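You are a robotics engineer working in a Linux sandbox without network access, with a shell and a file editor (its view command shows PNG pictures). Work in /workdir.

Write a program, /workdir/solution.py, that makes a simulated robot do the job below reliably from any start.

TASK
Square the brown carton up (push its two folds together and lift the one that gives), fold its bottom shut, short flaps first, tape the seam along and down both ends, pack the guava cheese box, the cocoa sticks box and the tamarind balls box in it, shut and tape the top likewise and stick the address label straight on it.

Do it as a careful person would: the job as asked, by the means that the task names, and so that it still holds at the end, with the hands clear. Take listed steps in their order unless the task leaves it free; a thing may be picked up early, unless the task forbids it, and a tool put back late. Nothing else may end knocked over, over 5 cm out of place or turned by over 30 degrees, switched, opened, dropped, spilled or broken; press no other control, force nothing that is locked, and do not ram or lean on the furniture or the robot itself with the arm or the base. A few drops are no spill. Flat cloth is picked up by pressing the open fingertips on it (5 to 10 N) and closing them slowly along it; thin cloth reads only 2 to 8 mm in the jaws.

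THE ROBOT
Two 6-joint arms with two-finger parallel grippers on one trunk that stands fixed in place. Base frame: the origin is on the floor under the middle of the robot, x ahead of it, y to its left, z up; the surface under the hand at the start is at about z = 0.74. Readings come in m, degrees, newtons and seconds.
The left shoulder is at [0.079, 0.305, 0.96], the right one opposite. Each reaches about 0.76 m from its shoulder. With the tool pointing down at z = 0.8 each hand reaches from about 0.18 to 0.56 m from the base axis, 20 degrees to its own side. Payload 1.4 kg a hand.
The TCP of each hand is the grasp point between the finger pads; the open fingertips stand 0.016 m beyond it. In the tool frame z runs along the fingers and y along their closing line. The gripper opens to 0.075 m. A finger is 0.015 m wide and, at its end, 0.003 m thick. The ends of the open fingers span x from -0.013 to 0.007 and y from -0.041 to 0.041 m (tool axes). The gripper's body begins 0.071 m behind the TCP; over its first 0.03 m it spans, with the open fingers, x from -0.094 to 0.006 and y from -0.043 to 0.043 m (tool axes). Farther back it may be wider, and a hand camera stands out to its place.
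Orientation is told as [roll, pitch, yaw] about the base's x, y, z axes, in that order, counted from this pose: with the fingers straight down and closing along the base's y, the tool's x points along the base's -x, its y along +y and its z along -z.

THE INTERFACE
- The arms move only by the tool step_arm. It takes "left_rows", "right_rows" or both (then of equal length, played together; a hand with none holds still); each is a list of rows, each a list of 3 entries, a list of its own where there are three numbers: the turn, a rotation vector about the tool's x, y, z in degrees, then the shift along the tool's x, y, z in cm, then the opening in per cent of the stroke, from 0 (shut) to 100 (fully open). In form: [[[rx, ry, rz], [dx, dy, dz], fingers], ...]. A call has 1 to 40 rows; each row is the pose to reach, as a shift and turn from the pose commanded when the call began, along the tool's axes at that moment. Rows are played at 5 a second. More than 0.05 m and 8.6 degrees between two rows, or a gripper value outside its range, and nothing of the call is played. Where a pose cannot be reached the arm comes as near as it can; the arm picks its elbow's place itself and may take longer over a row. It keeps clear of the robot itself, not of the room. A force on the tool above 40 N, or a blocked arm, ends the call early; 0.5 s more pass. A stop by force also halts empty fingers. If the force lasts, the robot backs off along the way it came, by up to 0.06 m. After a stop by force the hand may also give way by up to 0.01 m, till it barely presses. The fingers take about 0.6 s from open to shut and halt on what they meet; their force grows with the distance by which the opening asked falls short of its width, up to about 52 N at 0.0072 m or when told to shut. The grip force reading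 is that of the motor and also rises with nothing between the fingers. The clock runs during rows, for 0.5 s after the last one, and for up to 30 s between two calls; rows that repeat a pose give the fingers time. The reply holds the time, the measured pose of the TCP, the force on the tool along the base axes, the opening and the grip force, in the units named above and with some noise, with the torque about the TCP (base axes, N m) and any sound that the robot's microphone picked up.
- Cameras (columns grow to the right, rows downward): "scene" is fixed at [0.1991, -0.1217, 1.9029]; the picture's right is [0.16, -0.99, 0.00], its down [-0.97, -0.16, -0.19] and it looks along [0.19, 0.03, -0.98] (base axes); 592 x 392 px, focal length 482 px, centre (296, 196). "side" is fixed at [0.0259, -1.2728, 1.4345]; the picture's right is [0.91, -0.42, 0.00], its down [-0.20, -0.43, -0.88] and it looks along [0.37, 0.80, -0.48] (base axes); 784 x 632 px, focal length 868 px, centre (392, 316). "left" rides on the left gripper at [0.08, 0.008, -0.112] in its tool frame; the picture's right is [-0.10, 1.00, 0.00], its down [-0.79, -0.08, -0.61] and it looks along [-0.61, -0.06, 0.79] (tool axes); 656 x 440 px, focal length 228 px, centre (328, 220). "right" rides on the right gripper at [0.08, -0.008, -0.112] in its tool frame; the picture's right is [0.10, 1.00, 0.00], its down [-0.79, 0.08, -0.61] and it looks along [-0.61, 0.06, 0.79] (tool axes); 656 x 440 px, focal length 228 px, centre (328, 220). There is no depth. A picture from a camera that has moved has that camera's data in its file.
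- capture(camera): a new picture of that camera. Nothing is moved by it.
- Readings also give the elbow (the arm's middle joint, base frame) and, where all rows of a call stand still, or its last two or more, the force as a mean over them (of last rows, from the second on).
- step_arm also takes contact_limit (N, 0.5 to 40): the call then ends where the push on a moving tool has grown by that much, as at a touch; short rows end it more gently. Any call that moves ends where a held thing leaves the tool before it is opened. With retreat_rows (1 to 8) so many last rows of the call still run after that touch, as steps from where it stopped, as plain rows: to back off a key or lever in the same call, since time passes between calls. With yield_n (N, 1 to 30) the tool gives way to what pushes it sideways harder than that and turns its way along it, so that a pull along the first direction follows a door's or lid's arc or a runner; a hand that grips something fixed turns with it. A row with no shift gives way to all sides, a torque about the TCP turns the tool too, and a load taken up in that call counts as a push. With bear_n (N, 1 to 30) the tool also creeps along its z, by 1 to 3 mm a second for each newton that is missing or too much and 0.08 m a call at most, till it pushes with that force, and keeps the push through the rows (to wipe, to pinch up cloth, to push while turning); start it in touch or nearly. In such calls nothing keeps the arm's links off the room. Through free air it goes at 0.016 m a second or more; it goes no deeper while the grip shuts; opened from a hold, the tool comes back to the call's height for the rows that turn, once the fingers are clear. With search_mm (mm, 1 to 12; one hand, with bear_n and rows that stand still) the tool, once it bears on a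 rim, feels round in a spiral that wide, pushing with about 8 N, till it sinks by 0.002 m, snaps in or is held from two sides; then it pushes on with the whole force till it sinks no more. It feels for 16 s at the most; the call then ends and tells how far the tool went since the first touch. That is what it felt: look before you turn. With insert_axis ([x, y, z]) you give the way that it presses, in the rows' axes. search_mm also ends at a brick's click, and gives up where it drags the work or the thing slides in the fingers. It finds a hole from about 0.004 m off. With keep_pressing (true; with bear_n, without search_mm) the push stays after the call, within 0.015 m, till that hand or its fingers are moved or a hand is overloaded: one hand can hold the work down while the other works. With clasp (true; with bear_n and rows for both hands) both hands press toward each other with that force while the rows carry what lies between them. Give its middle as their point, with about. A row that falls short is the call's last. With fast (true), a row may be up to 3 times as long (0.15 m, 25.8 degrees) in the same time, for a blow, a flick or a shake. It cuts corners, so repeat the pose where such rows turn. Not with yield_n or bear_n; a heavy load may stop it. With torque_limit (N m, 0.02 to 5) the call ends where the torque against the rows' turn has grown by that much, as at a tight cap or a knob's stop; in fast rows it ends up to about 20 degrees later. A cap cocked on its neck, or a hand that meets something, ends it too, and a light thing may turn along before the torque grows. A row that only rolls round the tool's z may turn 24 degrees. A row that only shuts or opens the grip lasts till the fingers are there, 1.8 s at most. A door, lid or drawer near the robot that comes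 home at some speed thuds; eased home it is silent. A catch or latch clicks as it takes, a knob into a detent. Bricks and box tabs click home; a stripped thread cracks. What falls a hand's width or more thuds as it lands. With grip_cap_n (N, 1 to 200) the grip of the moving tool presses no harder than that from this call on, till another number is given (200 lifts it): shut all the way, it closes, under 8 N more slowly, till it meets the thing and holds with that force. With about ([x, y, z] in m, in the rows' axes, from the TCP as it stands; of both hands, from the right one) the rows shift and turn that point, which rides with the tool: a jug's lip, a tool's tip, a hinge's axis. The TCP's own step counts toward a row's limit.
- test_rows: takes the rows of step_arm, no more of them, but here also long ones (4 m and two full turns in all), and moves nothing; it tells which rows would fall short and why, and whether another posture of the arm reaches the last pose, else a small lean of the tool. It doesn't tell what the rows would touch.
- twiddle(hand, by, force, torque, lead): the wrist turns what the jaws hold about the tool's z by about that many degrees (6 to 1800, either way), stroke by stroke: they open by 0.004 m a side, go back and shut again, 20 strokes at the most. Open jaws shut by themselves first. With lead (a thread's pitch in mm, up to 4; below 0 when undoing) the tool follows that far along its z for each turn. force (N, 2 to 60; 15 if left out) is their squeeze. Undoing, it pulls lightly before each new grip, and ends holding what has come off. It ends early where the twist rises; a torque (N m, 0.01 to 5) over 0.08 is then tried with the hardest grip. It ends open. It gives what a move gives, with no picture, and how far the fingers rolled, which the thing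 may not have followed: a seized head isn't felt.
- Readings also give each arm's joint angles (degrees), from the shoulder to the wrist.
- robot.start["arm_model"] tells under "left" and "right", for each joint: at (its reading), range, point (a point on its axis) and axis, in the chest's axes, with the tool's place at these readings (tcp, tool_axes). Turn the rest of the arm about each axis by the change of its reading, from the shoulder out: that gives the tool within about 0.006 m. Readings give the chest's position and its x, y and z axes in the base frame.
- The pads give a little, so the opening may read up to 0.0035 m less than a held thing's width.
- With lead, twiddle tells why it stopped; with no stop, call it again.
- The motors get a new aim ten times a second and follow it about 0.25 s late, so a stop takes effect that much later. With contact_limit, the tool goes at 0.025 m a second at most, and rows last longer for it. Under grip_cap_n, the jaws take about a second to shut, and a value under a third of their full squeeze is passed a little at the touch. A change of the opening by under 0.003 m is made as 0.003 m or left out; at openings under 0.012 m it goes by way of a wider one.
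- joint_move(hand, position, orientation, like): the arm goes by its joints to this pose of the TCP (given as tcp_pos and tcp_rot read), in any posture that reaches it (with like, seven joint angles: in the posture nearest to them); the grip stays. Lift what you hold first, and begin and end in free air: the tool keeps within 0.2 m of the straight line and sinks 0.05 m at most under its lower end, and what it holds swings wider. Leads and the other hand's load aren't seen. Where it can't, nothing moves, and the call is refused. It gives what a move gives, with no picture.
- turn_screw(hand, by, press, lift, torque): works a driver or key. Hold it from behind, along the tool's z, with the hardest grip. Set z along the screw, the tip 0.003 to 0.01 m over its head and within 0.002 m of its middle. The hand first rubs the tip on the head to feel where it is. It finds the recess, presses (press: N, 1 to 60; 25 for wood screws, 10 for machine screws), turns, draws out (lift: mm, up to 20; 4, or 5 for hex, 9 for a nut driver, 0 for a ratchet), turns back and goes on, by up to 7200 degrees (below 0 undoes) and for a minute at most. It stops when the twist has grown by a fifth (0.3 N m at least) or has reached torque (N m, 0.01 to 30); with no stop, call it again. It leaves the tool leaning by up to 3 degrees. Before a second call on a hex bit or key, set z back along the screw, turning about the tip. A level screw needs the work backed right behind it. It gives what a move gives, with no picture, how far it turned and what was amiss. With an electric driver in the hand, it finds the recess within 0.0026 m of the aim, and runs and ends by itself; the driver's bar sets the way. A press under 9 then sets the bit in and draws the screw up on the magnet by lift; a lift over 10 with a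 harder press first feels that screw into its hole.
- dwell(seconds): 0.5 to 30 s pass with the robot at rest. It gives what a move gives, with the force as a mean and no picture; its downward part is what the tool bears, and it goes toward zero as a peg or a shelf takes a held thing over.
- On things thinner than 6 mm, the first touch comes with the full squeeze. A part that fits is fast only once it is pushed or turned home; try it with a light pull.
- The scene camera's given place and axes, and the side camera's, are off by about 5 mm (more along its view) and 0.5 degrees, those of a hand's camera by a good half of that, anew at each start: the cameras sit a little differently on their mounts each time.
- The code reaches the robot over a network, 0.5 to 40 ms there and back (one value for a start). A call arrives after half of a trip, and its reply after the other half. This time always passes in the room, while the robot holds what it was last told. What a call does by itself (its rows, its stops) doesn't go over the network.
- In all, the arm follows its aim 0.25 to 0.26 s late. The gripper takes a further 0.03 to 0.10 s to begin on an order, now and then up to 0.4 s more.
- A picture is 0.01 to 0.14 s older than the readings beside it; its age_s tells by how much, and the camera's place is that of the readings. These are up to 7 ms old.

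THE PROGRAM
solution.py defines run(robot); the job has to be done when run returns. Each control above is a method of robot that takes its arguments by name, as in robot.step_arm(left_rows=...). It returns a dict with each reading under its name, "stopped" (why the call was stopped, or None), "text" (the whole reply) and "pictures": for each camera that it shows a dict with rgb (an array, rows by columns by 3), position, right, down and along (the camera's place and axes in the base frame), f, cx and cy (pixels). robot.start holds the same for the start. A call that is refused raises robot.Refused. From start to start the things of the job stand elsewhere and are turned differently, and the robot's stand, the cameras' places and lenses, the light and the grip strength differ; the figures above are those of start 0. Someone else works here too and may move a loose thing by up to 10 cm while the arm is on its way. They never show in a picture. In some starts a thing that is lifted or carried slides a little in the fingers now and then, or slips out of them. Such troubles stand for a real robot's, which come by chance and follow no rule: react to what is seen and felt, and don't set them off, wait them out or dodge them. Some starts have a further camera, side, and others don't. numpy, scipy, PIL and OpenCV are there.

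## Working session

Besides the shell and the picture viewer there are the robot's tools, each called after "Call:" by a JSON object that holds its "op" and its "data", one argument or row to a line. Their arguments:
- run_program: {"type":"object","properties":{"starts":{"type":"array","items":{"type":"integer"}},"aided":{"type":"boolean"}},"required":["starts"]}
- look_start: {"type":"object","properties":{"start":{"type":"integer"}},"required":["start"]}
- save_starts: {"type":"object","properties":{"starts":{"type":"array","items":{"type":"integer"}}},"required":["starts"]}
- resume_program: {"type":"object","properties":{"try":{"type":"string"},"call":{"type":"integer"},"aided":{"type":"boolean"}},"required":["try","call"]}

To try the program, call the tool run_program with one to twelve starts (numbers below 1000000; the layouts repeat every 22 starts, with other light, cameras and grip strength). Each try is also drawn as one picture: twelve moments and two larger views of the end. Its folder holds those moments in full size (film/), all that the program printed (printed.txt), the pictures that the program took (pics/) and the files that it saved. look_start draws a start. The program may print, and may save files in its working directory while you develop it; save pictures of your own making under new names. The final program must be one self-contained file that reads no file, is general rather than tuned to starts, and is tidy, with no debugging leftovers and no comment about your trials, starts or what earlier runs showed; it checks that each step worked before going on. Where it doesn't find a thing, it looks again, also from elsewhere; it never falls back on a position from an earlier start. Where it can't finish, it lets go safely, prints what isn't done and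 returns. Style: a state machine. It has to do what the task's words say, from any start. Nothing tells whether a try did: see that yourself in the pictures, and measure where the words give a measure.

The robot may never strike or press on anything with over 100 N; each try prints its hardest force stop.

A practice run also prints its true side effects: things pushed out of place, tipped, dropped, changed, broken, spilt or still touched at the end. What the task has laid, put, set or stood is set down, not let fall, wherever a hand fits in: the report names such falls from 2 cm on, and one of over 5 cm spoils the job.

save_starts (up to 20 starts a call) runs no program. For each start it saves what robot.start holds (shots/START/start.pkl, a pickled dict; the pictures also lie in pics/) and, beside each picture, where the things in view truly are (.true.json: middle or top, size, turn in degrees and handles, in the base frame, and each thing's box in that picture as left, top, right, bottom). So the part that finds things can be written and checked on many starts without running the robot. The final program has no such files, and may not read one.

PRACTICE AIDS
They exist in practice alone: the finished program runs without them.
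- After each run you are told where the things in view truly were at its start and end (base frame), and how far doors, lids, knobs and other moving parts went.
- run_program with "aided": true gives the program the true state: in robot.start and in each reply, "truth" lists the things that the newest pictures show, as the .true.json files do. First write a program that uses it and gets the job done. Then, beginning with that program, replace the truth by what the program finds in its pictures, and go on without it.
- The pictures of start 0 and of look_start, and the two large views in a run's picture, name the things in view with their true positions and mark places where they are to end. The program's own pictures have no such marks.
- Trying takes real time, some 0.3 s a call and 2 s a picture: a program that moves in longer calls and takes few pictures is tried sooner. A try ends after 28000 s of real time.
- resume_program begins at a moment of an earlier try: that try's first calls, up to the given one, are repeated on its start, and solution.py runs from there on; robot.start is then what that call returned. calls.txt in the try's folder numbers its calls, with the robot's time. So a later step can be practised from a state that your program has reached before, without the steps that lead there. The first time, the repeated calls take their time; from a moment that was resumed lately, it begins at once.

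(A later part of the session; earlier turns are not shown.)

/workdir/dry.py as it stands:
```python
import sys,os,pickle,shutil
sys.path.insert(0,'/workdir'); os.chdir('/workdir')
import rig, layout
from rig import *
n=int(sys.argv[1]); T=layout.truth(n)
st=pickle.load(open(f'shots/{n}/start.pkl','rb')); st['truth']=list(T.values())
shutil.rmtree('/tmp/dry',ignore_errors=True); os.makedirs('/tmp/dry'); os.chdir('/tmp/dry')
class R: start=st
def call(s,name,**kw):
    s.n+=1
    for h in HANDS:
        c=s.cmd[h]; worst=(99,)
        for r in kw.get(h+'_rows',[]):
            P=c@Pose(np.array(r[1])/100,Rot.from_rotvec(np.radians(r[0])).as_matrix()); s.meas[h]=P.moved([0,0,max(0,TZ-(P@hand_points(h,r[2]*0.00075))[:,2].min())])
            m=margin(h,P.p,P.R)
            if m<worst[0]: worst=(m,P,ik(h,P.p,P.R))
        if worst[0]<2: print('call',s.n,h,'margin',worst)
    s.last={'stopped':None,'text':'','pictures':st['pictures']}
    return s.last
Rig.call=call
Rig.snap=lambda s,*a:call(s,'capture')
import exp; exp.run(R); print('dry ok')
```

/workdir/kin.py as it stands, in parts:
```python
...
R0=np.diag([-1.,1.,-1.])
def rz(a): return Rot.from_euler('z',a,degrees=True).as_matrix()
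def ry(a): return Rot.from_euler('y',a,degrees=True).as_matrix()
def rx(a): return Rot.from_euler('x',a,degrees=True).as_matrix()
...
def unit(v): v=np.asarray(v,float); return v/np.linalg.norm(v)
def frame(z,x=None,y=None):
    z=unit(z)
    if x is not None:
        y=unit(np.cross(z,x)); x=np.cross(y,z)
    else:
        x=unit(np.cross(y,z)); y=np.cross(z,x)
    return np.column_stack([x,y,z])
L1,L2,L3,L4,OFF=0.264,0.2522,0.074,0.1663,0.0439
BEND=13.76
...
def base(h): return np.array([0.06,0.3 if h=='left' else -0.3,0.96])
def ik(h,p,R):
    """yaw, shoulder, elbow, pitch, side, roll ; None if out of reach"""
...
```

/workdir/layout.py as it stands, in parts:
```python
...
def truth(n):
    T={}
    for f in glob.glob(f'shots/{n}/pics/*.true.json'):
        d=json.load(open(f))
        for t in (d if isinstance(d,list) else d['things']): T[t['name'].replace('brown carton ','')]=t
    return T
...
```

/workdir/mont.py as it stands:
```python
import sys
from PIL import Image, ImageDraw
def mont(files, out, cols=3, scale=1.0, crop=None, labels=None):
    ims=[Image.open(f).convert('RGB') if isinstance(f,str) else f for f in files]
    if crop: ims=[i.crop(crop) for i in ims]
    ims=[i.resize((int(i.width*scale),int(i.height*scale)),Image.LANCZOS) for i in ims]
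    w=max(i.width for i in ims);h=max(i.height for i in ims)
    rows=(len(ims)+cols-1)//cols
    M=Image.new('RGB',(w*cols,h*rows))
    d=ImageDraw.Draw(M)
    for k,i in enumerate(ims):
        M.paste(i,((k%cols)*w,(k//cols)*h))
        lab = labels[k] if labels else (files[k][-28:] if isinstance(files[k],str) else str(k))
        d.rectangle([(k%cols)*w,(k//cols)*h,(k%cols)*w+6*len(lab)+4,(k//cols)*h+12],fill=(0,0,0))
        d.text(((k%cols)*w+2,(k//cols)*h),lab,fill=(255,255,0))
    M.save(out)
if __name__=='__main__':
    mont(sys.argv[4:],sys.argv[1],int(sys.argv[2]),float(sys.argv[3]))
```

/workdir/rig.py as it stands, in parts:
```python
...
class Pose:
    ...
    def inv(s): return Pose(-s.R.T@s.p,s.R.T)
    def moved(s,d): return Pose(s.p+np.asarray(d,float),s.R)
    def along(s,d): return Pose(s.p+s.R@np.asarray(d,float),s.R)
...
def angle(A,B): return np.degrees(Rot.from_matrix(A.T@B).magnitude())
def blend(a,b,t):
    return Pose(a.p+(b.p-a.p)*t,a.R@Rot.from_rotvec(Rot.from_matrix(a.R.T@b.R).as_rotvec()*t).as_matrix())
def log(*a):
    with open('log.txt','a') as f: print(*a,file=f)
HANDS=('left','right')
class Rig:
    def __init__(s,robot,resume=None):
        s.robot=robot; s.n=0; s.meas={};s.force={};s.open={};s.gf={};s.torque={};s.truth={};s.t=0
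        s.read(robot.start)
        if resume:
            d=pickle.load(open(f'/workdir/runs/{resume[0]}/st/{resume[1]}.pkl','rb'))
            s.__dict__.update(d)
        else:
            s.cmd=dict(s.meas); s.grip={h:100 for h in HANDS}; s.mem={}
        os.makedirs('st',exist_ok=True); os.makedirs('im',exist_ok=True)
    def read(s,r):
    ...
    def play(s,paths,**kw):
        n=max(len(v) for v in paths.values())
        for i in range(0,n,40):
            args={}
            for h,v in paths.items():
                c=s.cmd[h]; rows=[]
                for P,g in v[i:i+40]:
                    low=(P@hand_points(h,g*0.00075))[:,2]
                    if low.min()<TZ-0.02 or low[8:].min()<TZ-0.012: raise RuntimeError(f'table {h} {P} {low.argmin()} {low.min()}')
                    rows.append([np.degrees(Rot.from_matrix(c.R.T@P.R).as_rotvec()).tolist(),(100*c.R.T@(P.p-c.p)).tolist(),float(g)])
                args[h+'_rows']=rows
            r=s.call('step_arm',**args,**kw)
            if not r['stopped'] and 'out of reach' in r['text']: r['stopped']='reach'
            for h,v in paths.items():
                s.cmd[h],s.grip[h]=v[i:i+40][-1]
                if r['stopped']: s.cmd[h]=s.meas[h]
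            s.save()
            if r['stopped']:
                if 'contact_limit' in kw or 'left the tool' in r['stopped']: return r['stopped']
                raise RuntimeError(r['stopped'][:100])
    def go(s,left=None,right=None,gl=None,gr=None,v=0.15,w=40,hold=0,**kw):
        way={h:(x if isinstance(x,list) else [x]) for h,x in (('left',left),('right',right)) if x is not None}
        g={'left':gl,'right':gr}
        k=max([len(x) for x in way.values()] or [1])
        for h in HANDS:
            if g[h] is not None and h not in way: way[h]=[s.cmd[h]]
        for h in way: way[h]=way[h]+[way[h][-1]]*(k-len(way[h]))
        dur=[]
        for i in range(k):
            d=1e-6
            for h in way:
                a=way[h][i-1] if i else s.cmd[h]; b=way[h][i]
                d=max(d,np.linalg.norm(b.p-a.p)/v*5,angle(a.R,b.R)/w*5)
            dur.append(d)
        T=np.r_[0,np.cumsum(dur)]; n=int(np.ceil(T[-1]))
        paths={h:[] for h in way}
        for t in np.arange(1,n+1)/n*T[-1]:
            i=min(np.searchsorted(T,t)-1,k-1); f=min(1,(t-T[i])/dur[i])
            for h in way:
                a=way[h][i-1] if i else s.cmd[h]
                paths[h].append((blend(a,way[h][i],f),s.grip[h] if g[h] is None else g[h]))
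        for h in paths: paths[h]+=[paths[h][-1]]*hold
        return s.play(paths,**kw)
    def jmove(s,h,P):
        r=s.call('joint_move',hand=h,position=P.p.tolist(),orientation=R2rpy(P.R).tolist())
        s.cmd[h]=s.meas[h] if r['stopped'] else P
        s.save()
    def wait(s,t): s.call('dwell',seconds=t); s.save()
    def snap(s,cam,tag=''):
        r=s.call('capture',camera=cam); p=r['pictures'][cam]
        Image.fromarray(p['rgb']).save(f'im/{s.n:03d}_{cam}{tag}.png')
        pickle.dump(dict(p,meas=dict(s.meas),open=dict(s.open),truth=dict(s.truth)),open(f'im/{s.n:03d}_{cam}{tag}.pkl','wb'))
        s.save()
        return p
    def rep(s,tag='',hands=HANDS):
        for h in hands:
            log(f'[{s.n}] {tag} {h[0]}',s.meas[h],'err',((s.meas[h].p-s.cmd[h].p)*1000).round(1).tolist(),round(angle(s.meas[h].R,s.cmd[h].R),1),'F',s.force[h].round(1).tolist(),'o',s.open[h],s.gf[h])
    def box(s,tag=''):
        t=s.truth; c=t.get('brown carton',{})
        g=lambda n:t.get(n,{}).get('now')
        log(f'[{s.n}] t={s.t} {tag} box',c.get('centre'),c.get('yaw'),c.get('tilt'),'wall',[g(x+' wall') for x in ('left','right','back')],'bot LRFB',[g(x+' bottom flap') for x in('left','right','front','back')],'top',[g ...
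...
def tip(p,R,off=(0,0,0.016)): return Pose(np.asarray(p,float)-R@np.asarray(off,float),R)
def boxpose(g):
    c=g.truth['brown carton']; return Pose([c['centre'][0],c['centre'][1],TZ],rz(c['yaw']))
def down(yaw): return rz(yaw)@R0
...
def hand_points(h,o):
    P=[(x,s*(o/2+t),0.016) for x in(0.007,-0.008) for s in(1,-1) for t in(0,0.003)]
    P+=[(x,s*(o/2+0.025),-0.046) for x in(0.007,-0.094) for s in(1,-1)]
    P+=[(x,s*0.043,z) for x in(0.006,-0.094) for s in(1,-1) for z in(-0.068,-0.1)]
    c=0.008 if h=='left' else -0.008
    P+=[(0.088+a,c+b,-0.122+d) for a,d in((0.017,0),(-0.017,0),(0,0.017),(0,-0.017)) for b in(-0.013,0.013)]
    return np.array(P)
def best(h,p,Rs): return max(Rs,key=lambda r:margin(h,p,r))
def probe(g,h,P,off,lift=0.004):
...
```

Call:
{"op": "resume_program", "data": {
  "try": "017_start4",
  "call": 24,
  "aided": true
}}

```text
start 4: the program ran to its end; ended at 37 s after 12 calls; force stops 0; side effects: parcel right bottom is still touched; parcel front bottom is still touched; parcel back bottom is still touched; picture: runs/018_start4/film.png
truly, at the start (base frame, m): guava cheese box middle [0.325, 0.209, 0.756], turned 9.0 degrees; brown carton inside top [0.521, -0.103, 0.813], turned -154.0 degrees; cocoa sticks box middle [0.484, 0.239, 0.758], turned 3.0 degrees; tamarind balls box middle [0.29, 0.111, 0.759], turned 108.0 degrees; address label middle [0.493, 0.14, 0.815], turned -90.0 degrees; brown carton back bottom flap middle [0.377, -0.128, 0.751], turned to 0.0 degrees (shut 90.0, open 0.0); brown carton right bottom flap middle [0.347, -0.147, 0.744], turned to -0.0 degrees (shut 90.0, open 0.0); brown carton back wall middle [0.415, -0.205, 0.751], turned to 178.0 degrees (shut 90.0, open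 0.0); brown carton right wall middle [0.384, -0.221, 0.744], turned to 2.0 degrees (shut 90.0, open 0.0); brown carton front bottom flap middle [0.503, -0.066, 0.742], turned to 0.0 degrees (shut 90.0, open 0.0); brown carton right top flap middle [0.42, -0.294, 0.744], turned to -0.0 degrees (shut 90.0, open 0.0); brown carton back top flap middle [0.454, -0.282, 0.751], turned to 0.0 degrees (shut 90.0, open 0.0); brown carton left bottom flap middle [0.536, -0.054, 0.748], turned to 0.0 degrees (shut 90.0, open 0.0); brown carton left wall middle [0.572, -0.128, 0.748], turned to 2.0 degrees (shut 90.0, open 0.0); brown carton front top flap middle [0.579, -0.22, 0.742], turned to 0.0 degrees (shut 90.0, open 0.0); brown carton left top flap middle [0.609, -0.201, 0.748], turned to 0.0 degrees (shut 90.0, open 0.0)
truly, at the end (base frame, m): brown carton middle [0.533, -0.14, 0.825], turned -160.0 degrees; guava cheese box middle [0.325, 0.209, 0.756], turned 9.0 degrees; brown carton inside top [0.517, -0.13, 0.907], turned -160.0 degrees; cocoa sticks box middle [0.484, 0.239, 0.758], turned 3.0 degrees; tamarind balls box middle [0.29, 0.111, 0.759], turned 108.0 degrees; address label middle [0.493, 0.14, 0.815], turned -90.0 degrees; brown carton back bottom flap middle [0.372, -0.123, 0.858], turned to -3.1 degrees (shut 90.0, open 0.0); brown carton right bottom flap middle [0.34, -0.133, 0.837], turned to -2.0 degrees (shut 90.0, open 0.0); brown carton back wall middle [0.404, -0.196, 0.825], turned to 173.3 degrees (shut 90.0, open 0.0); brown carton right wall middle [0.371, -0.204, 0.809], turned to 6.7 degrees (shut 90.0, open 0.0); brown carton front bottom flap middle [0.501, -0.066, 0.854], turned to -2.7 degrees (shut 90.0, open 0.0); brown carton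 left bottom flap middle [0.536, -0.062, 0.871], turned to -0.0 degrees (shut 90.0, open 0.0); brown carton back top flap middle [0.436, -0.27, 0.794], turned to -1.1 degrees (shut 90.0, open 0.0); brown carton right top flap middle [0.402, -0.274, 0.78], turned to 1.3 degrees (shut 90.0, open 0.0); brown carton left wall middle [0.566, -0.132, 0.841], turned to 6.7 degrees (shut 90.0, open 0.0); brown carton front top flap middle [0.565, -0.214, 0.794], turned to 1.3 degrees (shut 90.0, open 0.0)
truly, parts that move: brown carton back bottom flap turns from 90 (shut) to 0 (open) degrees: 0 at the start, -5.6 to 0.1 on the way, -3.1 at the end; brown carton right bottom flap turns from 90 (shut) to 0 (open) degrees: -0 at the start, -5.9 to 2.6 on the way, -2 at the end; brown carton back wall turns from 90 (shut) to 0 (open) degrees: 178 at the start, 168.6 to 178 on the way, 173.3 at the end; brown carton right wall turns from 90 (shut) to 0 (open) degrees: 2 at the start, 2 to 11.4 on the way, 6.7 at the end; brown carton front bottom flap turns from 90 (shut) to 0 (open) degrees: 0 at the start, -5.7 to 0.6 on the way, -2.7 at the end; brown carton right top flap turns from 90 (shut) to 0 (open) degrees: -0 at the start, -0.2 to 1.7 on the way, 1.3 at the end; brown carton back top flap turns from 90 (shut) to 0 (open) degrees: 0 at the start, -3.1 to 0.6 on the way, -1.1 at the end; brown carton left bottom flap turns from 90 (shut) to 0 (open) degrees: 0 at the start, 0 to 0 on the way, -0 at the end
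```

```bash
cd /workdir; W=170 ./L 3
```

```text
runs/018_start4
[25] t=27.0 pinch box [0.563, -0.166, 0.789] -157.0 21 wall [None, 2.0, 178.0] bot LRFB [-0.0, -5.9, -5.7, -5.6] top [-0.8, -0.2, 1.3, 0.6]
[25]  l [0.412, -0.1497, 0.8207] [-77.2, 1.6, 26.4] err [-0.6, 5.5, -11.7] 3.2 F [2.0, -0.8, -6.4] o 0.0027 53.3
[27] t=30.1  box [0.566, -0.169, 0.807] -158.0 17 wall [6.1, 6.1, 173.9] bot LRFB [-0.0, -1.5, -2.0, -4.4] top [None, -0.2, 1.2, 0.1]
[29] t=32.1 0 box [0.532, -0.14, 0.791] -159.0 20 wall [7.3, 7.3, 172.7] bot LRFB [-0.0, -0.0, -0.9, -4.5] top [None, 1.7, 1.2, -1.1]
[29]  l [0.3813, -0.1184, 0.8108] [-73.1, 1.3, 26.6] err [1.3, 1.6, 0.8] 1.4 F [2.0, -2.7, -3.0] o 0.0026 53.3
[31] t=33.7 15 box [0.531, -0.135, 0.771] -156.0 15 wall [9.7, 9.7, 170.3] bot LRFB [-0.0, 1.4, -0.2, -2.9] top [None, 1.3, 1.9, -1.1]
[31]  l [0.3813, -0.1196, 0.8041] [-73.6, 12.4, 29.9] err [1.3, 0.4, 4.1] 2.2 F [-1.9, 1.7, 3.5] o 0.0026 53.2
[33] t=35.5 32 box [0.529, -0.136, 0.772] -153.0 14 wall [11.4, 11.4, 168.6] bot LRFB [-0.0, 2.6, 0.6, -2.8] top [None, 1.3, 4.4, -1.1]
[33]  l [0.3821, -0.1233, 0.8211] [-76.5, 26.0, 32.3] err [2.1, -3.3, 18.1] 7.0 F [1.0, 0.3, 4.3] o 0.003 53.1
[36] t=37.1 free box [0.533, -0.14, 0.825] -160.0 23 wall [6.7, 6.7, 173.3] bot LRFB [-0.0, -2.0, -2.7, -3.1] top [None, 1.3, 1.3, -1.1]
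```

View /workdir/tmp/a.png

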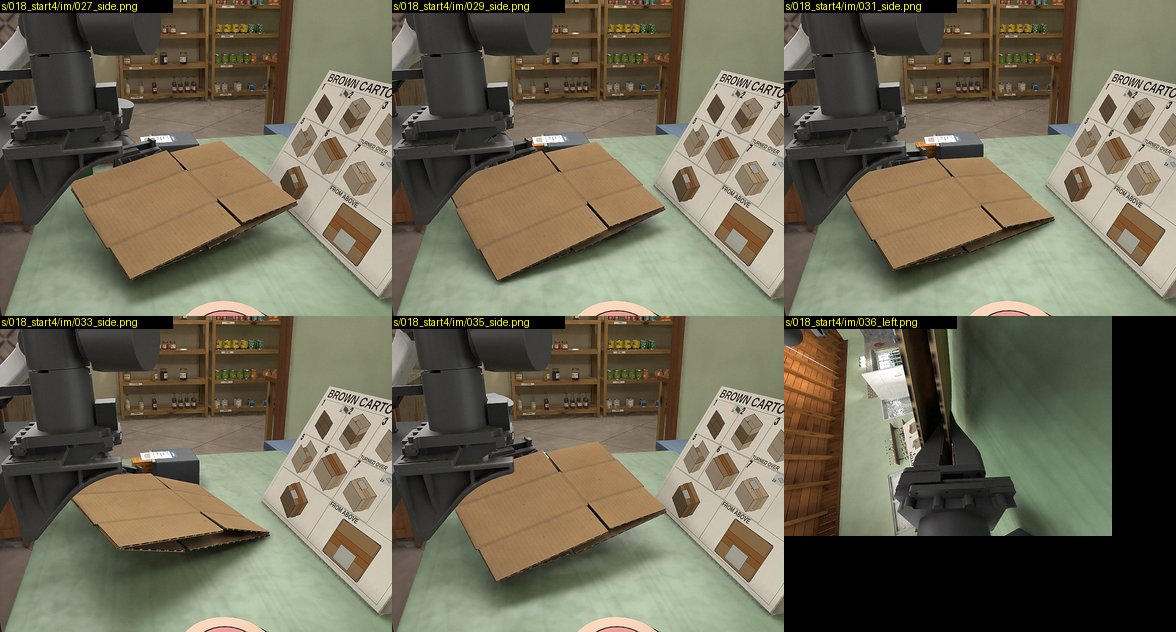

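```bash
cd /workdir; python3 -c "
import pickle
from rig import *
for n in (25,28,30,32,34):
    d=pickle.load(open(f'runs/018_start4/st/{n}.pkl','rb')); P=d['meas']['left']; print(n,d['torque']['left'],(P.R.T@d['torque']['left']).round(2),d['force']['left'])
    T=d['truth']; a=np.array(T['right bottom flap']['axis']); print('  flap axis in tool',(P.R.T@a).round(3),'pivot',(P.inv()@T['right bottom flap']['pivot']).round(3), (P@hand_points('left',0.003))[:,2].min())
    print('  ',(ik('left',P.p,P.R)-ik('left',d['cmd']['left'].p,d['cmd']['left'].R)).round(1))
"
```

```text
25 [0.08, 0.13, 0.06] [-0.13 -0.04 -0.09] [ 2.03 -0.85 -6.43]
  flap axis in tool [-1.001 -0.048  0.041] pivot [0.043 0.014 0.032] 0.7912197162607955
   [ 0.4  0.   0.5  2.5 -0.3 -0.4]
28 [-0.19, 0.2, 0.04] [ 0.08  0.04 -0.26] [ 2.  -2.7 -3. ]
  flap axis in tool [-0.997 -0.05   0.051] pivot [0.046 0.011 0.032] 0.7872976574805638
   [ 0.3 -0.2  0.1  0.3 -0.1 -1.2]
30 [-0.04, -0.28, 0.01] [ 0.17 -0.04  0.22] [-1.9  1.7  3.5]
  flap axis in tool [-0.996 -0.059  0.042] pivot [0.043 0.01  0.032] 0.7623780035715254
   [ 0.2 -0.6  0.2 -0.3 -0.1  1.8]
32 [-0.19, -0.74, -0.26] [0.39 0.34 0.62] [1.  0.3 4.3]
  flap axis in tool [-0.993 -0.074  0.045] pivot [0.042 0.009 0.032] 0.7565805321214607
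   [ 0.1 -0.4 -0.3 -4.3 -0.4  3.6]
34 [-0.05, 0.06, -0.01] [ 0.02  0.03 -0.07] [ 3.4 -3.5 -4.9]
  flap axis in tool [-0.997 -0.057  0.046] pivot [0.045 0.012 0.032] 0.8258624742147849
   [ 0.1  0.6 -0.6  1.1  0.2 -0.2]
```

```bash
cd /workdir; cat > exp.py <<'E'
from rig import *
ROLLER=np.array([0.1415,-0.0505,0])
def gunR(t,psi):
    t=unit(t); up=np.array([0,0,1.]); return np.column_stack([-t,up,np.cross(-t,up)])@rz(-psi)
def run(robot):
    g=Rig(robot)
    G=Pose([0.448,-0.587,0.769],rz(24))
    H=Pose([-0.04,-0.017,-0.005],frame([0,0,-1],x=[1,0,0]))
    P=G@H; log(ik('right',P.p,P.R))
    g.go(right=[Pose([0.33,-0.5,0.93],down(-80)),P.moved([0,0,0.1])]); g.snap('right'); log(g.truth.get('red tape gun'))
    g.go(right=P,v=0.07); g.go(gr=0,hold=4); g.rep('grip',['right'])
    g.go(right=P.moved([0,0,0.15]),v=0.07); g.snap('side'); g.rep('lift',['right']); log(g.truth.get('red tape gun'))
    t=[-0.1,1,0]
    def at(p,psi): R=gunR(t,psi); return Pose(np.array(p)-R@ROLLER,R)@H
    g.go(right=[Pose([0.45,-0.45,1.02],blend(P,at([0,0,0],50),0.5).R),at([0.53,-0.35,0.81],50)],w=30); g.snap('side'); g.rep('over',['right']); log(g.truth.get('red tape gun'),g.cmd['right']@H.inv())
    g.mem['H']=H
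    log([k for k in g.truth if 'flap' not in k])
E
python3 dry.py 21
```

```text
call 7 right margin (np.float64(-57.391829771645945), [0.45, -0.45, 1.02] [-56.0, -2.0, 142.0], array([-40.55152673,  21.16287922,  86.72440697,  77.88469736,
        55.83300501, 175.39182977]))
dry ok
```

```bash
cd /workdir; cat >> kin.py <<'E'
def chain(h,q):
    a,s,e,p,side,roll=q; A=rz(a); pitch=s+e+p
    sh=base(h)+A@[0.02,0,0]; el=sh+A@ry(s)@[0,0,L1]; w4=el+A@ry(s+e-BEND)@[0,0,L2]; w5=w4+A@ry(pitch)@[0,0,L3]
    R=A@ry(pitch)@rx(-side)@rz(roll)
    return sh,el,w4,w5,w5+R[:,2]*L4+R[:,0]*OFF,R
E
cat >> rig.py <<'E'
def fk(h,q): return Pose(*chain(h,q)[-2:])
def swing(h,A,B,n=12):
    a,b=ik(h,A.p,A.R),ik(h,B.p,B.R)
    return [fk(h,a+(b-a)*t) for t in np.arange(1,n+1)/n]
ROLLER=np.array([0.1415,-0.0505,0])
def gunR(t,psi):
    t=unit(t); up=np.array([0,0,1.]); return np.column_stack([-t,up,np.cross(-t,up)])@rz(-psi)
E
python3 - <<'E'
import re
s=open('/workdir/exp.py').read()
s='from rig import *\n'+s[s.index('def run'):]
s=s.replace("[Pose([0.45,-0.45,1.02],blend(P,at([0,0,0],50),0.5).R),at([0.53,-0.35,0.81],50)]","swing('right',g.cmd['right'],at([0.53,-0.35,0.84],50))")
s=s.replace("P.moved([0,0,0.15])","P.moved([0,0,0.18])")
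open('/workdir/exp.py','w').write(s)
from rig import *
q=[10,40,90,20,30,50];P=fk('right',q);print(ik('right',P.p,P.R))
G=Pose([0.448,-0.587,0.769],rz(24));H=Pose([-0.04,-0.017,-0.005],frame([0,0,-1],x=[1,0,0]))
R=gunR([-.1,1,0],50)
for P in swing('right',(G@H).moved([0,0,.18]),Pose(np.array([0.53,-0.35,0.84])-R@ROLLER,R)@H,5): print(((P@H.inv())@ROLLER).round(3),ik('right',P.p,P.R).round())
E
python3 dry.py 21
```

```text
[10. 40. 90. 20. 30. 50.]
[ 0.604 -0.409  0.929] [-35.  40.  65.  57.  -1.  80.]
[ 0.548 -0.311  0.862] [-24.  32.  84.  28.  -2.  50.]
[ 0.505 -0.297  0.793] [-13.  24. 104.  -2.  -3.  20.]
[ 0.51  -0.327  0.776] [ -1.  16. 124. -32.  -3. -10.]
[ 0.53 -0.35  0.84] [ 10.   8. 143. -62.  -4. -40.]
call 5 right margin (np.float64(1.0524048108025568), [0.4184, -0.6188, 0.944] [0.0, 0.0, -156.0], array([-46.60819503,  47.76841234,  45.28399247,  86.94759519,
         0.        , 109.39180497]))
dry ok
```

```bash
cd /workdir; sed -i 's/at(\[0.53,-0.35,0.84\],50)/at([0.53,-0.35,0.88],50)/; s/\[0,0,0.18\]/[0,0,0.17]/' exp.py; python3 dry.py 21
```

```text
dry ok
```

Call:
{"op": "run_program", "data": {
  "starts": [21],
  "aided": true
}}

```text
start 21: the program ran to its end; ended at 20 s after 8 calls; force stops 0; side effects: parcel gun is still touched; picture: runs/019_start21/film.png
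truly, at the start (base frame, m): brown carton middle [0.459, -0.255, 0.742], turned -124.0 degrees; guava cheese box middle [0.38, 0.028, 0.756], turned 83.0 degrees; brown carton inside top [0.423, -0.23, 0.813], turned -124.0 degrees; cocoa sticks box middle [0.522, -0.036, 0.758], turned 163.0 degrees; tamarind balls box middle [0.335, 0.164, 0.759], turned -99.0 degrees; address label middle [0.487, 0.126, 0.815], turned -76.0 degrees; brown carton back bottom flap middle [0.309, -0.322, 0.751], turned to 0.0 degrees (shut 90.0, open 0.0); brown carton right bottom flap middle [0.292, -0.353, 0.744], turned to -0.0 degrees (shut 90.0, open 0.0); brown carton back wall middle [0.38, -0.371, 0.751], turned to 178.0 degrees (shut 90.0, open 0.0); brown carton front bottom flap middle [0.388, -0.207, 0.742], turned to 0.0 degrees (shut 90.0, open 0.0); brown carton right wall middle [0.36, -0.4, 0.744], turned to 2.0 degrees (shut 90.0, open 0.0); brown carton left bottom flap middle [0.411, -0.18, 0.748], turned to 0.0 degrees (shut 90.0, open 0.0); brown carton left wall middle [0.479, -0.226, 0.748], turned to 2.0 degrees (shut 90.0, open 0.0); brown carton back top flap middle [0.451, -0.42, 0.751], turned to 0.0 degrees (shut 90.0, open 0.0); brown carton right top flap middle [0.428, -0.446, 0.744], turned to -0.0 degrees (shut 90.0, open 0.0); brown carton front top flap middle [0.531, -0.304, 0.742], turned to 0.0 degrees (shut 90.0, open 0.0)
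truly, at the end (base frame, m): brown carton middle [0.459, -0.255, 0.742], turned -124.0 degrees; guava cheese box middle [0.38, 0.028, 0.756], turned 83.0 degrees; brown carton inside top [0.423, -0.23, 0.813], turned -124.0 degrees; cocoa sticks box middle [0.522, -0.036, 0.758], turned 163.0 degrees; tamarind balls box middle [0.335, 0.164, 0.759], turned -99.0 degrees; address label middle [0.487, 0.126, 0.815], turned -76.0 degrees; red tape gun middle [0.515, -0.295, 0.994], turned -96.0 degrees; brown carton left top flap middle [0.547, -0.273, 0.748], turned to 0.0 degrees (shut 90.0, open 0.0); brown carton left wall middle [0.479, -0.226, 0.748], turned to 2.0 degrees (shut 90.0, open 0.0); brown carton front top flap middle [0.531, -0.304, 0.742], turned to 0.0 degrees (shut 90.0, open 0.0); brown carton left bottom flap middle [0.411, -0.18, 0.748], turned to 0.0 degrees (shut 90.0, open 0.0); brown carton front bottom flap middle [0.388, -0.207, 0.742], turned to 0.0 degrees (shut 90.0, open 0.0); leaflet middle [0.766, -0.173, 0.873], turned -88.0 degrees; brown carton back top flap middle [0.451, -0.42, 0.751], turned to 0.0 degrees (shut 90.0, open 0.0); brown carton back wall middle [0.38, -0.371, 0.751], turned to 178.0 degrees (shut 90.0, open 0.0); brown carton right top flap middle [0.428, -0.446, 0.744], turned to -0.0 degrees (shut 90.0, open 0.0)
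truly, parts that move: brown carton back bottom flap turns from 90 (shut) to 0 (open) degrees: 0 at the start, 0 to 0 on the way, 0 at the end; brown carton right bottom flap turns from 90 (shut) to 0 (open) degrees: -0 at the start, -0 to -0 on the way, -0 at the end; brown carton back wall turns from 90 (shut) to 0 (open) degrees: 178 at the start, 178 to 178 on the way, 178 at the end; brown carton front bottom flap turns from 90 (shut) to 0 (open) degrees: 0 at the start, 0 to 0 on the way, 0 at the end; brown carton right wall turns from 90 (shut) to 0 (open) degrees: 2 at the start, 2 to 2 on the way, 2 at the end; brown carton left bottom flap turns from 90 (shut) to 0 (open) degrees: 0 at the start, 0 to 0 on the way, 0 at the end; brown carton left wall turns from 90 (shut) to 0 (open) degrees: 2 at the start, 2 to 2 on the way, 2 at the end; brown carton back top flap turns from 90 (shut) to 0 (open) degrees: 0 at the start, 0 to 0 on the way, 0 at the end
```

```bash
cd /workdir; W=250 ./L 3 0.7
```

```text
runs/019_start21
[-46.60819503  54.70863882  74.46254924  50.82881194   0.
 109.39180497]
{'name': 'red tape gun', 'centre': [0.448, -0.587, 0.769], 'size': [0.307, 0.125, 0.058], 'yaw': 24.0, 'tilt': 0, 'foot_top_z': [0.74, 0.798], 'handles': [[0.37, -0.641, 0.769]]}
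[4] grip r [0.4198, -0.6192, 0.7651] [0.7, 0.1, -156.3] err [1.4, -0.4, 1.1] 0.8 F [3.2, -3.6, 1.8] o 0.0218 53.0
[6] lift r [0.4168, -0.6222, 0.9312] [0.1, -1.5, -156.2] err [-1.6, -3.4, -2.8] 1.5 F [-8.0, 9.3, -6.8] o 0.0218 53.4
{'name': 'red tape gun', 'centre': [0.445, -0.587, 0.934], 'size': [0.307, 0.125, 0.058], 'yaw': 24.0, 'tilt': 2, 'foot_top_z': [0.899, 0.968], 'handles': [[0.366, -0.641, 0.937]]}
[8] over r [0.5229, -0.2572, 1.0174] [-82.2, -51.5, 89.8] err [-3.0, 1.8, -23.2] 5.2 F [4.4, 0.2, -5.4] o 0.0218 53.1
{'name': 'red tape gun', 'centre': [0.515, -0.295, 0.994], 'size': [0.307, 0.125, 0.058], 'yaw': -96.0, 'tilt': 83, 'foot_top_z': [0.832, 1.155], 'handles': [[0.518, -0.223, 1.056]]} [0.5248, -0.298, 1.0209] [90.0, -50.0, 95.7]
['brown carton', 'guava cheese box', 'inside', 'cocoa sticks box', 'tamarind balls box', 'address label', 'red tape gun', 'left wall', 'leaflet', 'back wall', 'label feeder']
```

View /workdir/tmp/a.png

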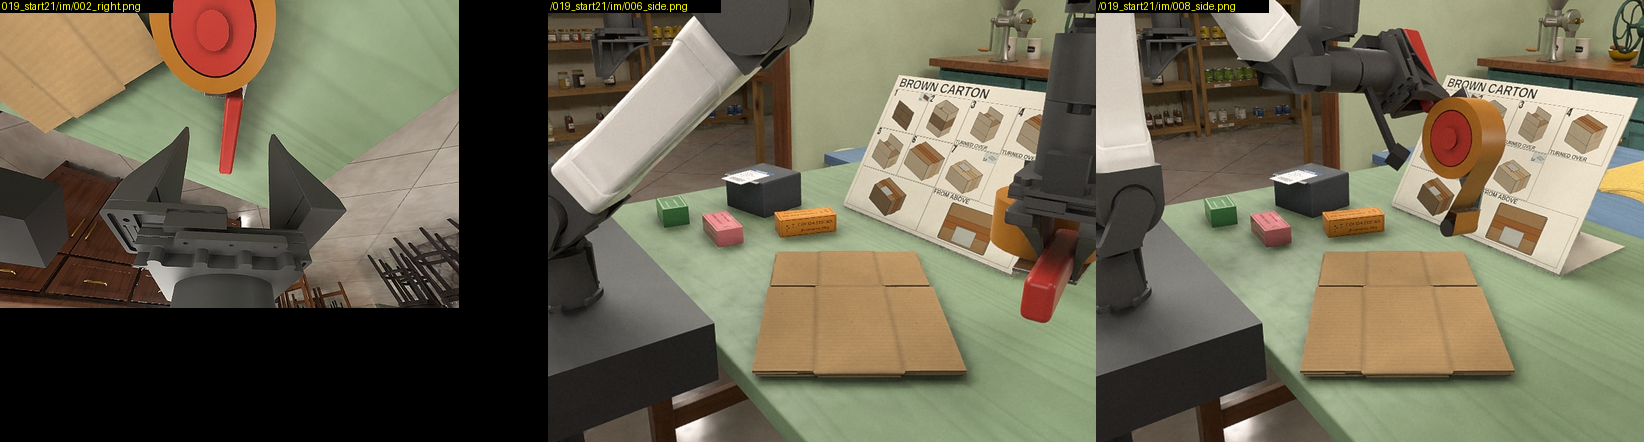

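```bash
cd /workdir; python3 - <<'E'
s=open('rig.py').read()
s=s.replace("        s.read(robot.start)\n","        s.read(robot.start); s.bias={h:np.zeros(6) for h in HANDS}\n")
s=s.replace("        os.makedirs('st'","        if not hasattr(s,'sent'): s.sent=dict(s.cmd)\n        os.makedirs('st'")
s=s.replace("c=s.cmd[h]; rows=[]","c=s.sent[h]; rows=[]")
s=s.replace("                    rows.append([np.deg","                    if s.bias[h].any(): P=fk(h,ik(h,P.p,P.R)+s.bias[h])\n                    last[h]=P\n                    rows.append([np.deg")
s=s.replace("            args={}\n","            args={}; last={}\n")
s=s.replace("                if r['stopped']: s.cmd[h]=s.meas[h]\n","                s.sent[h]=last[h]\n                if r['stopped']: s.sent[h]=s.cmd[h]=s.meas[h]\n")
s=s.replace("        s.cmd[h]=s.meas[h] if r","        s.sent[h]=s.cmd[h]=s.meas[h] if r")
s=s.replace("    def wait(s,t)","""    def qerr(s,h): return ik(h,s.meas[h].p,s.meas[h].R)-ik(h,s.cmd[h].p,s.cmd[h].R)
    def settle(s,h,n=2):
        for i in range(n):
            s.bias[h]=s.bias[h]-s.qerr(h); s.go(**{h:s.cmd[h]})
    def wait(s,t)""")
open('rig.py','w').write(s)
s=open('dry.py').read().replace('c=s.cmd[h]','c=s.sent[h]'); open('dry.py','w').write(s)
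E
cat > exp.py <<'E'
from rig import *
def run(robot):
    g=Rig(robot,('019_start21',8)); H=g.mem['H']
    t=unit([-0.1,1,0])
    def at(s,z,psi=50): R=gunR(t,psi); return Pose(np.array([0.52,-0.33,z])+s*t-R@ROLLER,R)@H
    def st(tag):
        g.snap('side'); g.rep(tag,['right']); log('   roller',(g.meas['right']@H.inv()@ROLLER).round(4),g.qerr('right').round(1),g.truth['brown carton']['centre'],[(k,v['centre'],v['size']) for k,v in g.truth.items() if 'tape' in k])
    g.settle('right'); st('free'); log(g.bias)
    g.go(right=at(0,0.78),v=0.05); st('above')
    g.go(right=at(0,0.75),v=0.03); st('down')
    g.go(right=at(0,0.735),v=0.03); st('down')
    for s in (0.03,0.07,0.12):
        g.go(right=at(s,0.735),v=0.03); st('draw')
    g.go(right=at(0.12,0.80),v=0.03); st('up')
E
python3 dry.py 21
```

```text
Traceback (most recent call last):
  File "/workdir/dry.py", line 22, in <module>
    import exp; exp.run(R); print('dry ok')
                ~~~~~~~^^^
  File "/workdir/exp.py", line 3, in run
    g=Rig(robot,('019_start21',8)); H=g.mem['H']
                                      ~~~~~^^^^^
KeyError: 'H'
```

```bash
cd /workdir; sed -i "s/H=g.mem\['H'\]/H=Pose([-0.04,-0.017,-0.005],frame([0,0,-1],x=[1,0,0]))/" exp.py; python3 dry.py 21
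```

```text
call 14 right margin (np.float64(-0.12294040617764779), [0.5159, -0.239, 0.9106] [-90.0, -50.0, 95.7], array([ 14.16194179,  30.67257733, 147.45036307, -88.12294041,
        -8.45134865, -40.        ]))
call 16 right margin (np.float64(-4.069186162394402), [0.5159, -0.239, 0.8956] [-90.0, -50.0, 95.7], array([ 14.16194179,  35.03333951, 147.03584666, -92.06918616,
        -8.45134865, -40.        ]))
call 18 right margin (np.float64(-3.9008189640677813), [0.5153, -0.233, 0.8956] [-90.0, -50.0, 95.7], array([ 15.30465224,  35.09047613, 146.81034283, -91.90081896,
        -9.59405911, -40.        ]))
call 20 right margin (np.float64(-2.7710878373724483), [0.5124, -0.2034, 0.8956] [-90.0, -50.0, 95.7], array([ 20.83593842,  35.49237128, 145.27871656, -90.77108784,
       -15.12534528, -40.        ]))
call 22 right margin (np.float64(-0.5547301386635866), [0.5084, -0.1638, 0.8956] [-90.0, -50.0, 95.7], array([ 27.81129541,  36.37112806, 142.18360208, -88.55473014,
       -22.10070227, -40.        ]))
dry ok
```

```bash
cd /workdir; sed -i "s/psi=50/psi=65/; s/\[0.52,-0.33,z\]/[0.535,-0.32,z]/; s/    g.settle/    g.go(right=at(0,0.85)); g.settle/" exp.py; python3 dry.py 21
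```

```text
dry ok
```

Call:
{"op": "resume_program", "data": {
  "try": "019_start21",
  "call": 8,
  "aided": true
}}

```text
start 21: the program ran to its end; ended at 37 s after 18 calls; force stops 0; side effects: parcel gun is still touched; picture: runs/020_start21/film.png
truly, at the start (base frame, m): brown carton middle [0.459, -0.255, 0.742], turned -124.0 degrees; guava cheese box middle [0.38, 0.028, 0.756], turned 83.0 degrees; brown carton inside top [0.423, -0.23, 0.813], turned -124.0 degrees; cocoa sticks box middle [0.522, -0.036, 0.758], turned 163.0 degrees; tamarind balls box middle [0.335, 0.164, 0.759], turned -99.0 degrees; address label middle [0.487, 0.126, 0.815], turned -76.0 degrees; brown carton back bottom flap middle [0.309, -0.322, 0.751], turned to 0.0 degrees (shut 90.0, open 0.0); brown carton right bottom flap middle [0.292, -0.353, 0.744], turned to -0.0 degrees (shut 90.0, open 0.0); brown carton back wall middle [0.38, -0.371, 0.751], turned to 178.0 degrees (shut 90.0, open 0.0); brown carton front bottom flap middle [0.388, -0.207, 0.742], turned to 0.0 degrees (shut 90.0, open 0.0); brown carton right wall middle [0.36, -0.4, 0.744], turned to 2.0 degrees (shut 90.0, open 0.0); brown carton left bottom flap middle [0.411, -0.18, 0.748], turned to 0.0 degrees (shut 90.0, open 0.0); brown carton left wall middle [0.479, -0.226, 0.748], turned to 2.0 degrees (shut 90.0, open 0.0); brown carton back top flap middle [0.451, -0.42, 0.751], turned to 0.0 degrees (shut 90.0, open 0.0); brown carton right top flap middle [0.428, -0.446, 0.744], turned to -0.0 degrees (shut 90.0, open 0.0); brown carton front top flap middle [0.531, -0.304, 0.742], turned to 0.0 degrees (shut 90.0, open 0.0)
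truly, at the end (base frame, m): brown carton middle [0.459, -0.255, 0.742], turned -124.0 degrees; guava cheese box middle [0.38, 0.028, 0.756], turned 83.0 degrees; brown carton inside top [0.423, -0.23, 0.813], turned -124.0 degrees; cocoa sticks box middle [0.522, -0.036, 0.758], turned 163.0 degrees; tamarind balls box middle [0.335, 0.164, 0.759], turned -99.0 degrees; address label middle [0.487, 0.126, 0.815], turned -76.0 degrees; red tape gun middle [0.52, -0.187, 0.95], turned -89.0 degrees; brown carton left wall middle [0.479, -0.226, 0.748], turned to 2.0 degrees (shut 90.0, open 0.0); brown carton left bottom flap middle [0.411, -0.18, 0.748], turned to 0.0 degrees (shut 90.0, open 0.0); brown carton left top flap middle [0.547, -0.273, 0.748], turned to 0.3 degrees (shut 90.0, open 0.0); brown carton front bottom flap middle [0.388, -0.207, 0.742], turned to -0.0 degrees (shut 90.0, open 0.0); leaflet middle [0.766, -0.173, 0.873], turned -88.0 degrees; brown carton front top flap middle [0.531, -0.304, 0.742], turned to -0.0 degrees (shut 90.0, open 0.0); brown carton back wall middle [0.38, -0.371, 0.751], turned to 178.0 degrees (shut 90.0, open 0.0); label feeder middle [0.524, 0.135, 0.777], turned -76.0 degrees; brown carton back bottom flap middle [0.309, -0.322, 0.751], turned to 0.0 degrees (shut 90.0, open 0.0)
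truly, parts that move: brown carton back bottom flap turns from 90 (shut) to 0 (open) degrees: 0 at the start, 0 to 0 on the way, 0 at the end; brown carton right bottom flap turns from 90 (shut) to 0 (open) degrees: -0 at the start, -0 to -0 on the way, -0 at the end; brown carton back wall turns from 90 (shut) to 0 (open) degrees: 178 at the start, 178 to 178 on the way, 178 at the end; brown carton front bottom flap turns from 90 (shut) to 0 (open) degrees: 0 at the start, 0 to 0 on the way, -0 at the end; brown carton right wall turns from 90 (shut) to 0 (open) degrees: 2 at the start, 2 to 2 on the way, 2 at the end; brown carton left bottom flap turns from 90 (shut) to 0 (open) degrees: 0 at the start, 0 to 0 on the way, 0 at the end; brown carton left wall turns from 90 (shut) to 0 (open) degrees: 2 at the start, 2 to 2 on the way, 2 at the end; brown carton back top flap turns from 90 (shut) to 0 (open) degrees: 0 at the start, 0 to 0 on the way, 0 at the end
```

```bash
cd /workdir; W=250 ./L 4 0.5
```

```text
runs/020_start21
[12] free r [0.5358, -0.2745, 1.0305] [-91.1, -65.1, 96.6] err [0.4, -1.1, 1.8] 0.5 F [-3.1, 0.4, -5.4] o 0.0218 52.9
   roller [ 0.5368 -0.3206  0.8517] [-0.2  0.  -0.  -0.5  0.1  0.1] [0.459, -0.255, 0.742] [('red tape gun', [0.529, -0.304, 0.998], [0.307, 0.125, 0.058])]
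{'left': array([0., 0., 0., 0., 0., 0.]), 'right': array([-0.38780072, -0.00550253, -0.7590923 , -4.03537078,  0.52456805,
       -1.59356918])}
[14] above r [0.5378, -0.2744, 0.9603] [-89.8, -65.1, 95.5] err [2.4, -1.0, 1.6] 0.1 F [-0.3, 0.5, -0.7] o 0.0218 52.7
   roller [ 0.5371 -0.3207  0.7816] [-0.2 -0.1 -0.7  0.9  0.2  0.1] [0.459, -0.255, 0.742] [('red tape gun', [0.531, -0.304, 0.928], [0.307, 0.125, 0.058])]
[16] down r [0.5406, -0.2748, 0.9444] [-97.5, -64.2, 102.4] err [5.2, -1.4, 15.7] 3.3 F [1.0, 0.9, 3.8] o 0.0218 53.2
   roller [ 0.5504 -0.3223  0.7663] [-0.2 -0.1 -0.8 -2.4  0.2 -0.6] [0.459, -0.255, 0.742] [('red tape gun', [0.536, -0.305, 0.913], [0.307, 0.125, 0.058])]
[18] down r [0.542, -0.2749, 0.9431] [-103.8, -62.7, 108.1] err [6.6, -1.5, 29.4] 6.5 F [-3.1, -0.2, 5.8] o 0.0218 52.9
   roller [ 0.5615 -0.3246  0.7663] [-0.2 -0.3 -0.9 -5.1  0.3 -1.5] [0.459, -0.255, 0.742] [('red tape gun', [0.539, -0.305, 0.913], [0.307, 0.125, 0.058])]
[20] draw r [0.5392, -0.2462, 0.9424] [-103.2, -62.3, 107.6] err [6.8, -2.7, 28.7] 6.4 F [-3.9, -1.5, 3.2] o 0.0218 53.5
   roller [ 0.5583 -0.2973  0.766 ] [-0.5 -0.3 -0.8 -5.   0.7 -2.6] [0.459, -0.255, 0.742] [('red tape gun', [0.537, -0.279, 0.912], [0.307, 0.125, 0.058])]
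[22] draw r [0.5347, -0.2048, 0.9418] [-103.9, -63.0, 108.5] err [6.3, -1.1, 28.1] 6.4 F [0.9, -1.0, 2.6] o 0.0218 53.4
   roller [ 0.5543 -0.2534  0.7648] [-0.4 -0.  -0.7 -5.7  0.9 -2.6] [0.459, -0.255, 0.742] [('red tape gun', [0.532, -0.238, 0.912], [0.307, 0.125, 0.058])]
[24] draw r [0.5297, -0.1556, 0.9409] [-102.9, -63.9, 107.3] err [6.3, -1.6, 27.2] 5.7 F [-1.6, -3.0, 1.1] o 0.0218 52.9
   roller [ 0.5469 -0.2021  0.7631] [-0.5 -0.4 -0.6 -5.   0.5 -2.6] [0.459, -0.255, 0.742] [('red tape gun', [0.526, -0.188, 0.91], [0.307, 0.125, 0.058])]
[26] up r [0.5268, -0.1544, 0.9823] [-92.1, -64.7, 97.7] err [3.4, -0.4, 3.6] 0.9 F [1.2, -0.8, -7.7] o 0.0218 52.5
   roller [ 0.5294 -0.2016  0.8038] [-0.3  0.4 -0.5 -0.9  0.4 -0.6] [0.459, -0.255, 0.742] [('red tape gun', [0.52, -0.187, 0.95], [0.307, 0.125, 0.058])]
```

```bash
cd /workdir; python3 -c "
from mont import mont
mont([f'runs/020_start21/im/0{n}_side.png' for n in (18,22,24,26)],'tmp/a.png',4,1.3,crop=(220,200,520,480))"
```

```text
(no output)
```

View /workdir/tmp/a.png

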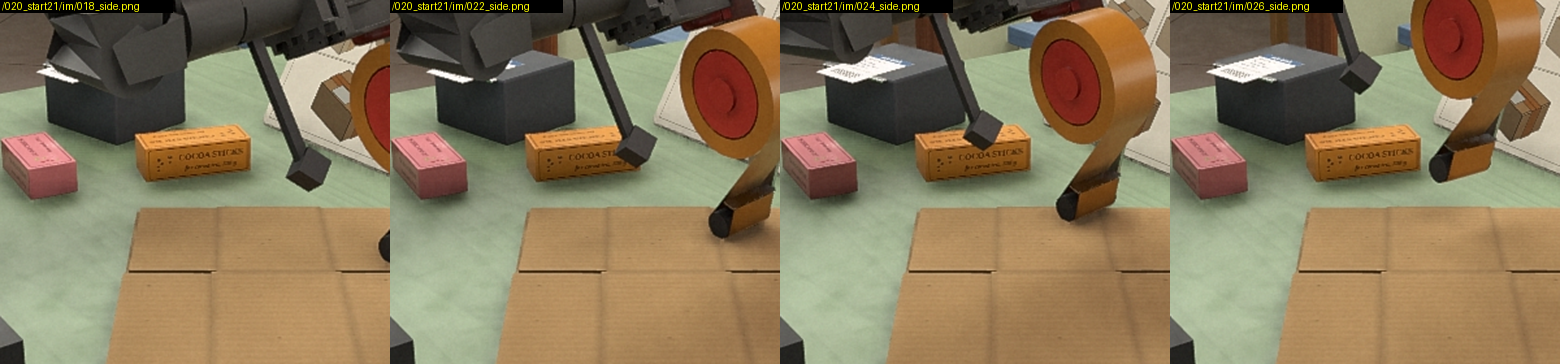

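```bash
cd /workdir; python3 - <<'E'
s=open('rig.py').read()
s=s.replace("s.bias={h:np.zeros(6) for h in HANDS}\n","s.bias={h:np.zeros(6) for h in HANDS}; s.push={h:np.zeros(6) for h in HANDS}; s.load={h:None for h in HANDS}\n")
s=s.replace("for P,g in v[i:i+40]:","for P,g,W in v[i:i+40]:")
s=s.replace("if s.bias[h].any(): P=fk(h,ik(h,P.p,P.R)+s.bias[h])","if s.load[h] is not None: W=W+wrench([0,0,s.load[h][0]],P.R@s.load[h][1])\n                    if s.bias[h].any() or W.any(): q=ik(h,P.p,P.R); P=fk(h,q+s.bias[h]+flex(h,q,W))")
s=s.replace("s.cmd[h],s.grip[h]=v[i:i+40][-1]","s.cmd[h],s.grip[h],s.push[h]=v[i:i+40][-1]")
s=s.replace("hold=0,**kw):","hold=0,fl=None,fr=None,ramp=False,**kw):\n        F={h:s.push[h] if f is None else np.array(f,float) for h,f in zip(HANDS,(fl,fr))}")
s=s.replace("if g[h] is not None and h not in way","if (g[h] is not None or F[h] is not s.push[h]) and h not in way")
s=s.replace("s.grip[h] if g[h] is None else g[h]))","s.grip[h] if g[h] is None else (g[h]+ramp*(s.grip[h]-g[h])*(1-t/T[-1])),F[h]+(s.push[h]-F[h])*(0 if i else 1-f)))")
s=s.replace("angle(a.R,b.R)/w*5)\n","angle(a.R,b.R)/w*5,0 if i else np.linalg.norm((F[h]-s.push[h])[:3])/1.5)\n")
s+='''
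K=np.array([80,80,80,10.5,10.5,10.5])
def wrench(F,r=(0,0,0)): return np.r_[F,np.cross(r,F)]
def jac(h,q):
    P=fk(h,q); J=[]
    for d in np.eye(6)*0.01:
        Q=fk(h,q+d); J.append(np.r_[Q.p-P.p,Rot.from_matrix(Q.R@P.R.T).as_rotvec()]/np.radians(0.01))
    return np.array(J).T
def flex(h,q,W): return np.degrees(jac(h,q).T@W/K)
def cs(a): return np.cos(np.radians(a)),np.sin(np.radians(a))
def boxfull(g):
    T=g.truth; a=np.array(T['front top flap']['pivot']); b=np.array(T['front bottom flap']['pivot'])
    x=unit(T['front top flap']['axis']); y=-unit(T['left wall' if 'left wall' in T else 'back wall']['axis'])
    return Pose((a+b)/2,frame(np.cross(x,y),x=x))
'''
open('rig.py','w').write(s)
E
cat > exp.py <<'E'
from rig import *
def run(robot):
    g=Rig(robot)
    B=boxpose(g); g.box()
    X=0.085
    Rr=B.R@frame([0,cs(35)[0],-cs(35)[1]],x=[-1,0,0]); off=np.array([0,-0.0375,0.016])
    pl=B@[X,0.135,0]; Rl=best('left',pl,[B.R@rx(-10)@rz(a)@R0 for a in(90,-90)])
    pr=B@[X,-0.135,0]
    g.go(left=tip(pl+[0,0,0.08],Rl),right=tip(pr+[0,0,0.08],Rr,off)); g.snap('right')
    dl=probe(g,'left',tip(pl,Rl),[0,0,0.016],-0.002)
    dr=probe(g,'right',tip(pr,Rr,off),off,0.005); g.snap('right')
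    g.go(right=tip(B@[X,-0.10,dr+0.006],Rr,off),v=0.03); g.box(); g.rep(); g.snap('right')
    def arc(a,r): return tip(B@[X,0.127-r*cs(a)[0],dr+0.006+r*cs(a)[1]],Rr,off)
    g.go(right=[arc(5,0.224),arc(15,0.222)],v=0.05); g.box(); g.rep(); g.snap('right')
    g.go(right=[arc(25,0.218),arc(33,0.21)],v=0.05); g.box(); g.rep(); g.snap('right'); g.snap('side')
    g.go(right=[arc(33,0.185)],v=0.05); g.box(); g.rep(); g.snap('right'); g.snap('side')
    g.go(right=g.cmd['right'].along([0,-0.036,0]),gr=0,ramp=True,v=0.04,hold=3); g.snap('side');g.box(); g.rep()
    log(boxfull(g).inv()@g.meas['right'])
E
python3 dry.py 8
```

```text
call 1 left margin (np.float64(-3.542077542304966), [0.5356, 0.0191, 0.8358] [-0.0, 10.0, 97.0], array([ -24.15238454,   62.08857038,   45.75935983,   66.94015741,
         -8.54621749, -121.54207754]))
call 1 right margin (-99, [0.5267, -0.2253, 0.875] [46.4, 0.4, 6.0], None)
call 3 left margin (np.float64(-3.542077542304966), [0.5356, 0.0191, 0.8208] [-0.0, 10.0, 97.0], array([ -24.15238454,   62.66242891,   48.07479553,   64.05086319,
         -8.54621749, -121.54207754]))
call 4 left margin (np.float64(-3.542077542304952), [0.5356, 0.0191, 0.7709] [-0.0, 10.0, 97.0], array([ -24.15238454,   66.14380615,   52.79371127,   55.85057021,
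         -8.54621749, -121.54207754]))
call 5 left margin (np.float64(-3.542077542304952), [0.5356, 0.0191, 0.7456] [-0.0, 10.0, 97.0], array([ -24.15238454,   68.6596626 ,   53.75600234,   52.37242268,
         -8.54621749, -121.54207754]))
call 6 left margin (np.float64(-3.542077542304952), [0.5356, 0.0191, 0.7551] [-0.0, 10.0, 97.0], array([ -24.15238454,   67.65472821,   53.49593225,   53.63742717,
         -8.54621749, -121.54207754]))
call 7 right margin (-99, [0.5678, -0.2433, 0.8449] [55.0, 0.0, 7.0], None)
call 8 right margin (-99, [0.5678, -0.2433, 0.795] [55.0, 0.0, 7.0], None)
call 9 right margin (-99, [0.5678, -0.2433, 0.769] [55.0, 0.0, 7.0], None)
call 10 right margin (-99, [0.5678, -0.2433, 0.7874] [55.0, 0.0, 7.0], None)
call 12 right margin (-99, [0.5671, -0.2375, 0.7875] [55.0, 0.0, 7.0], None)
call 14 right margin (-99, [0.5633, -0.2067, 0.798] [55.0, 0.0, 7.0], None)
call 16 right margin (-99, [0.5615, -0.1918, 0.8547] [55.0, 0.0, 7.0], None)
call 19 right margin (-99, [0.5565, -0.1511, 0.8982] [55.0, 0.0, 7.0], None)
call 22 right margin (-99, [0.5553, -0.1413, 0.8832] [55.0, 0.0, 7.0], None)
dry ok
```

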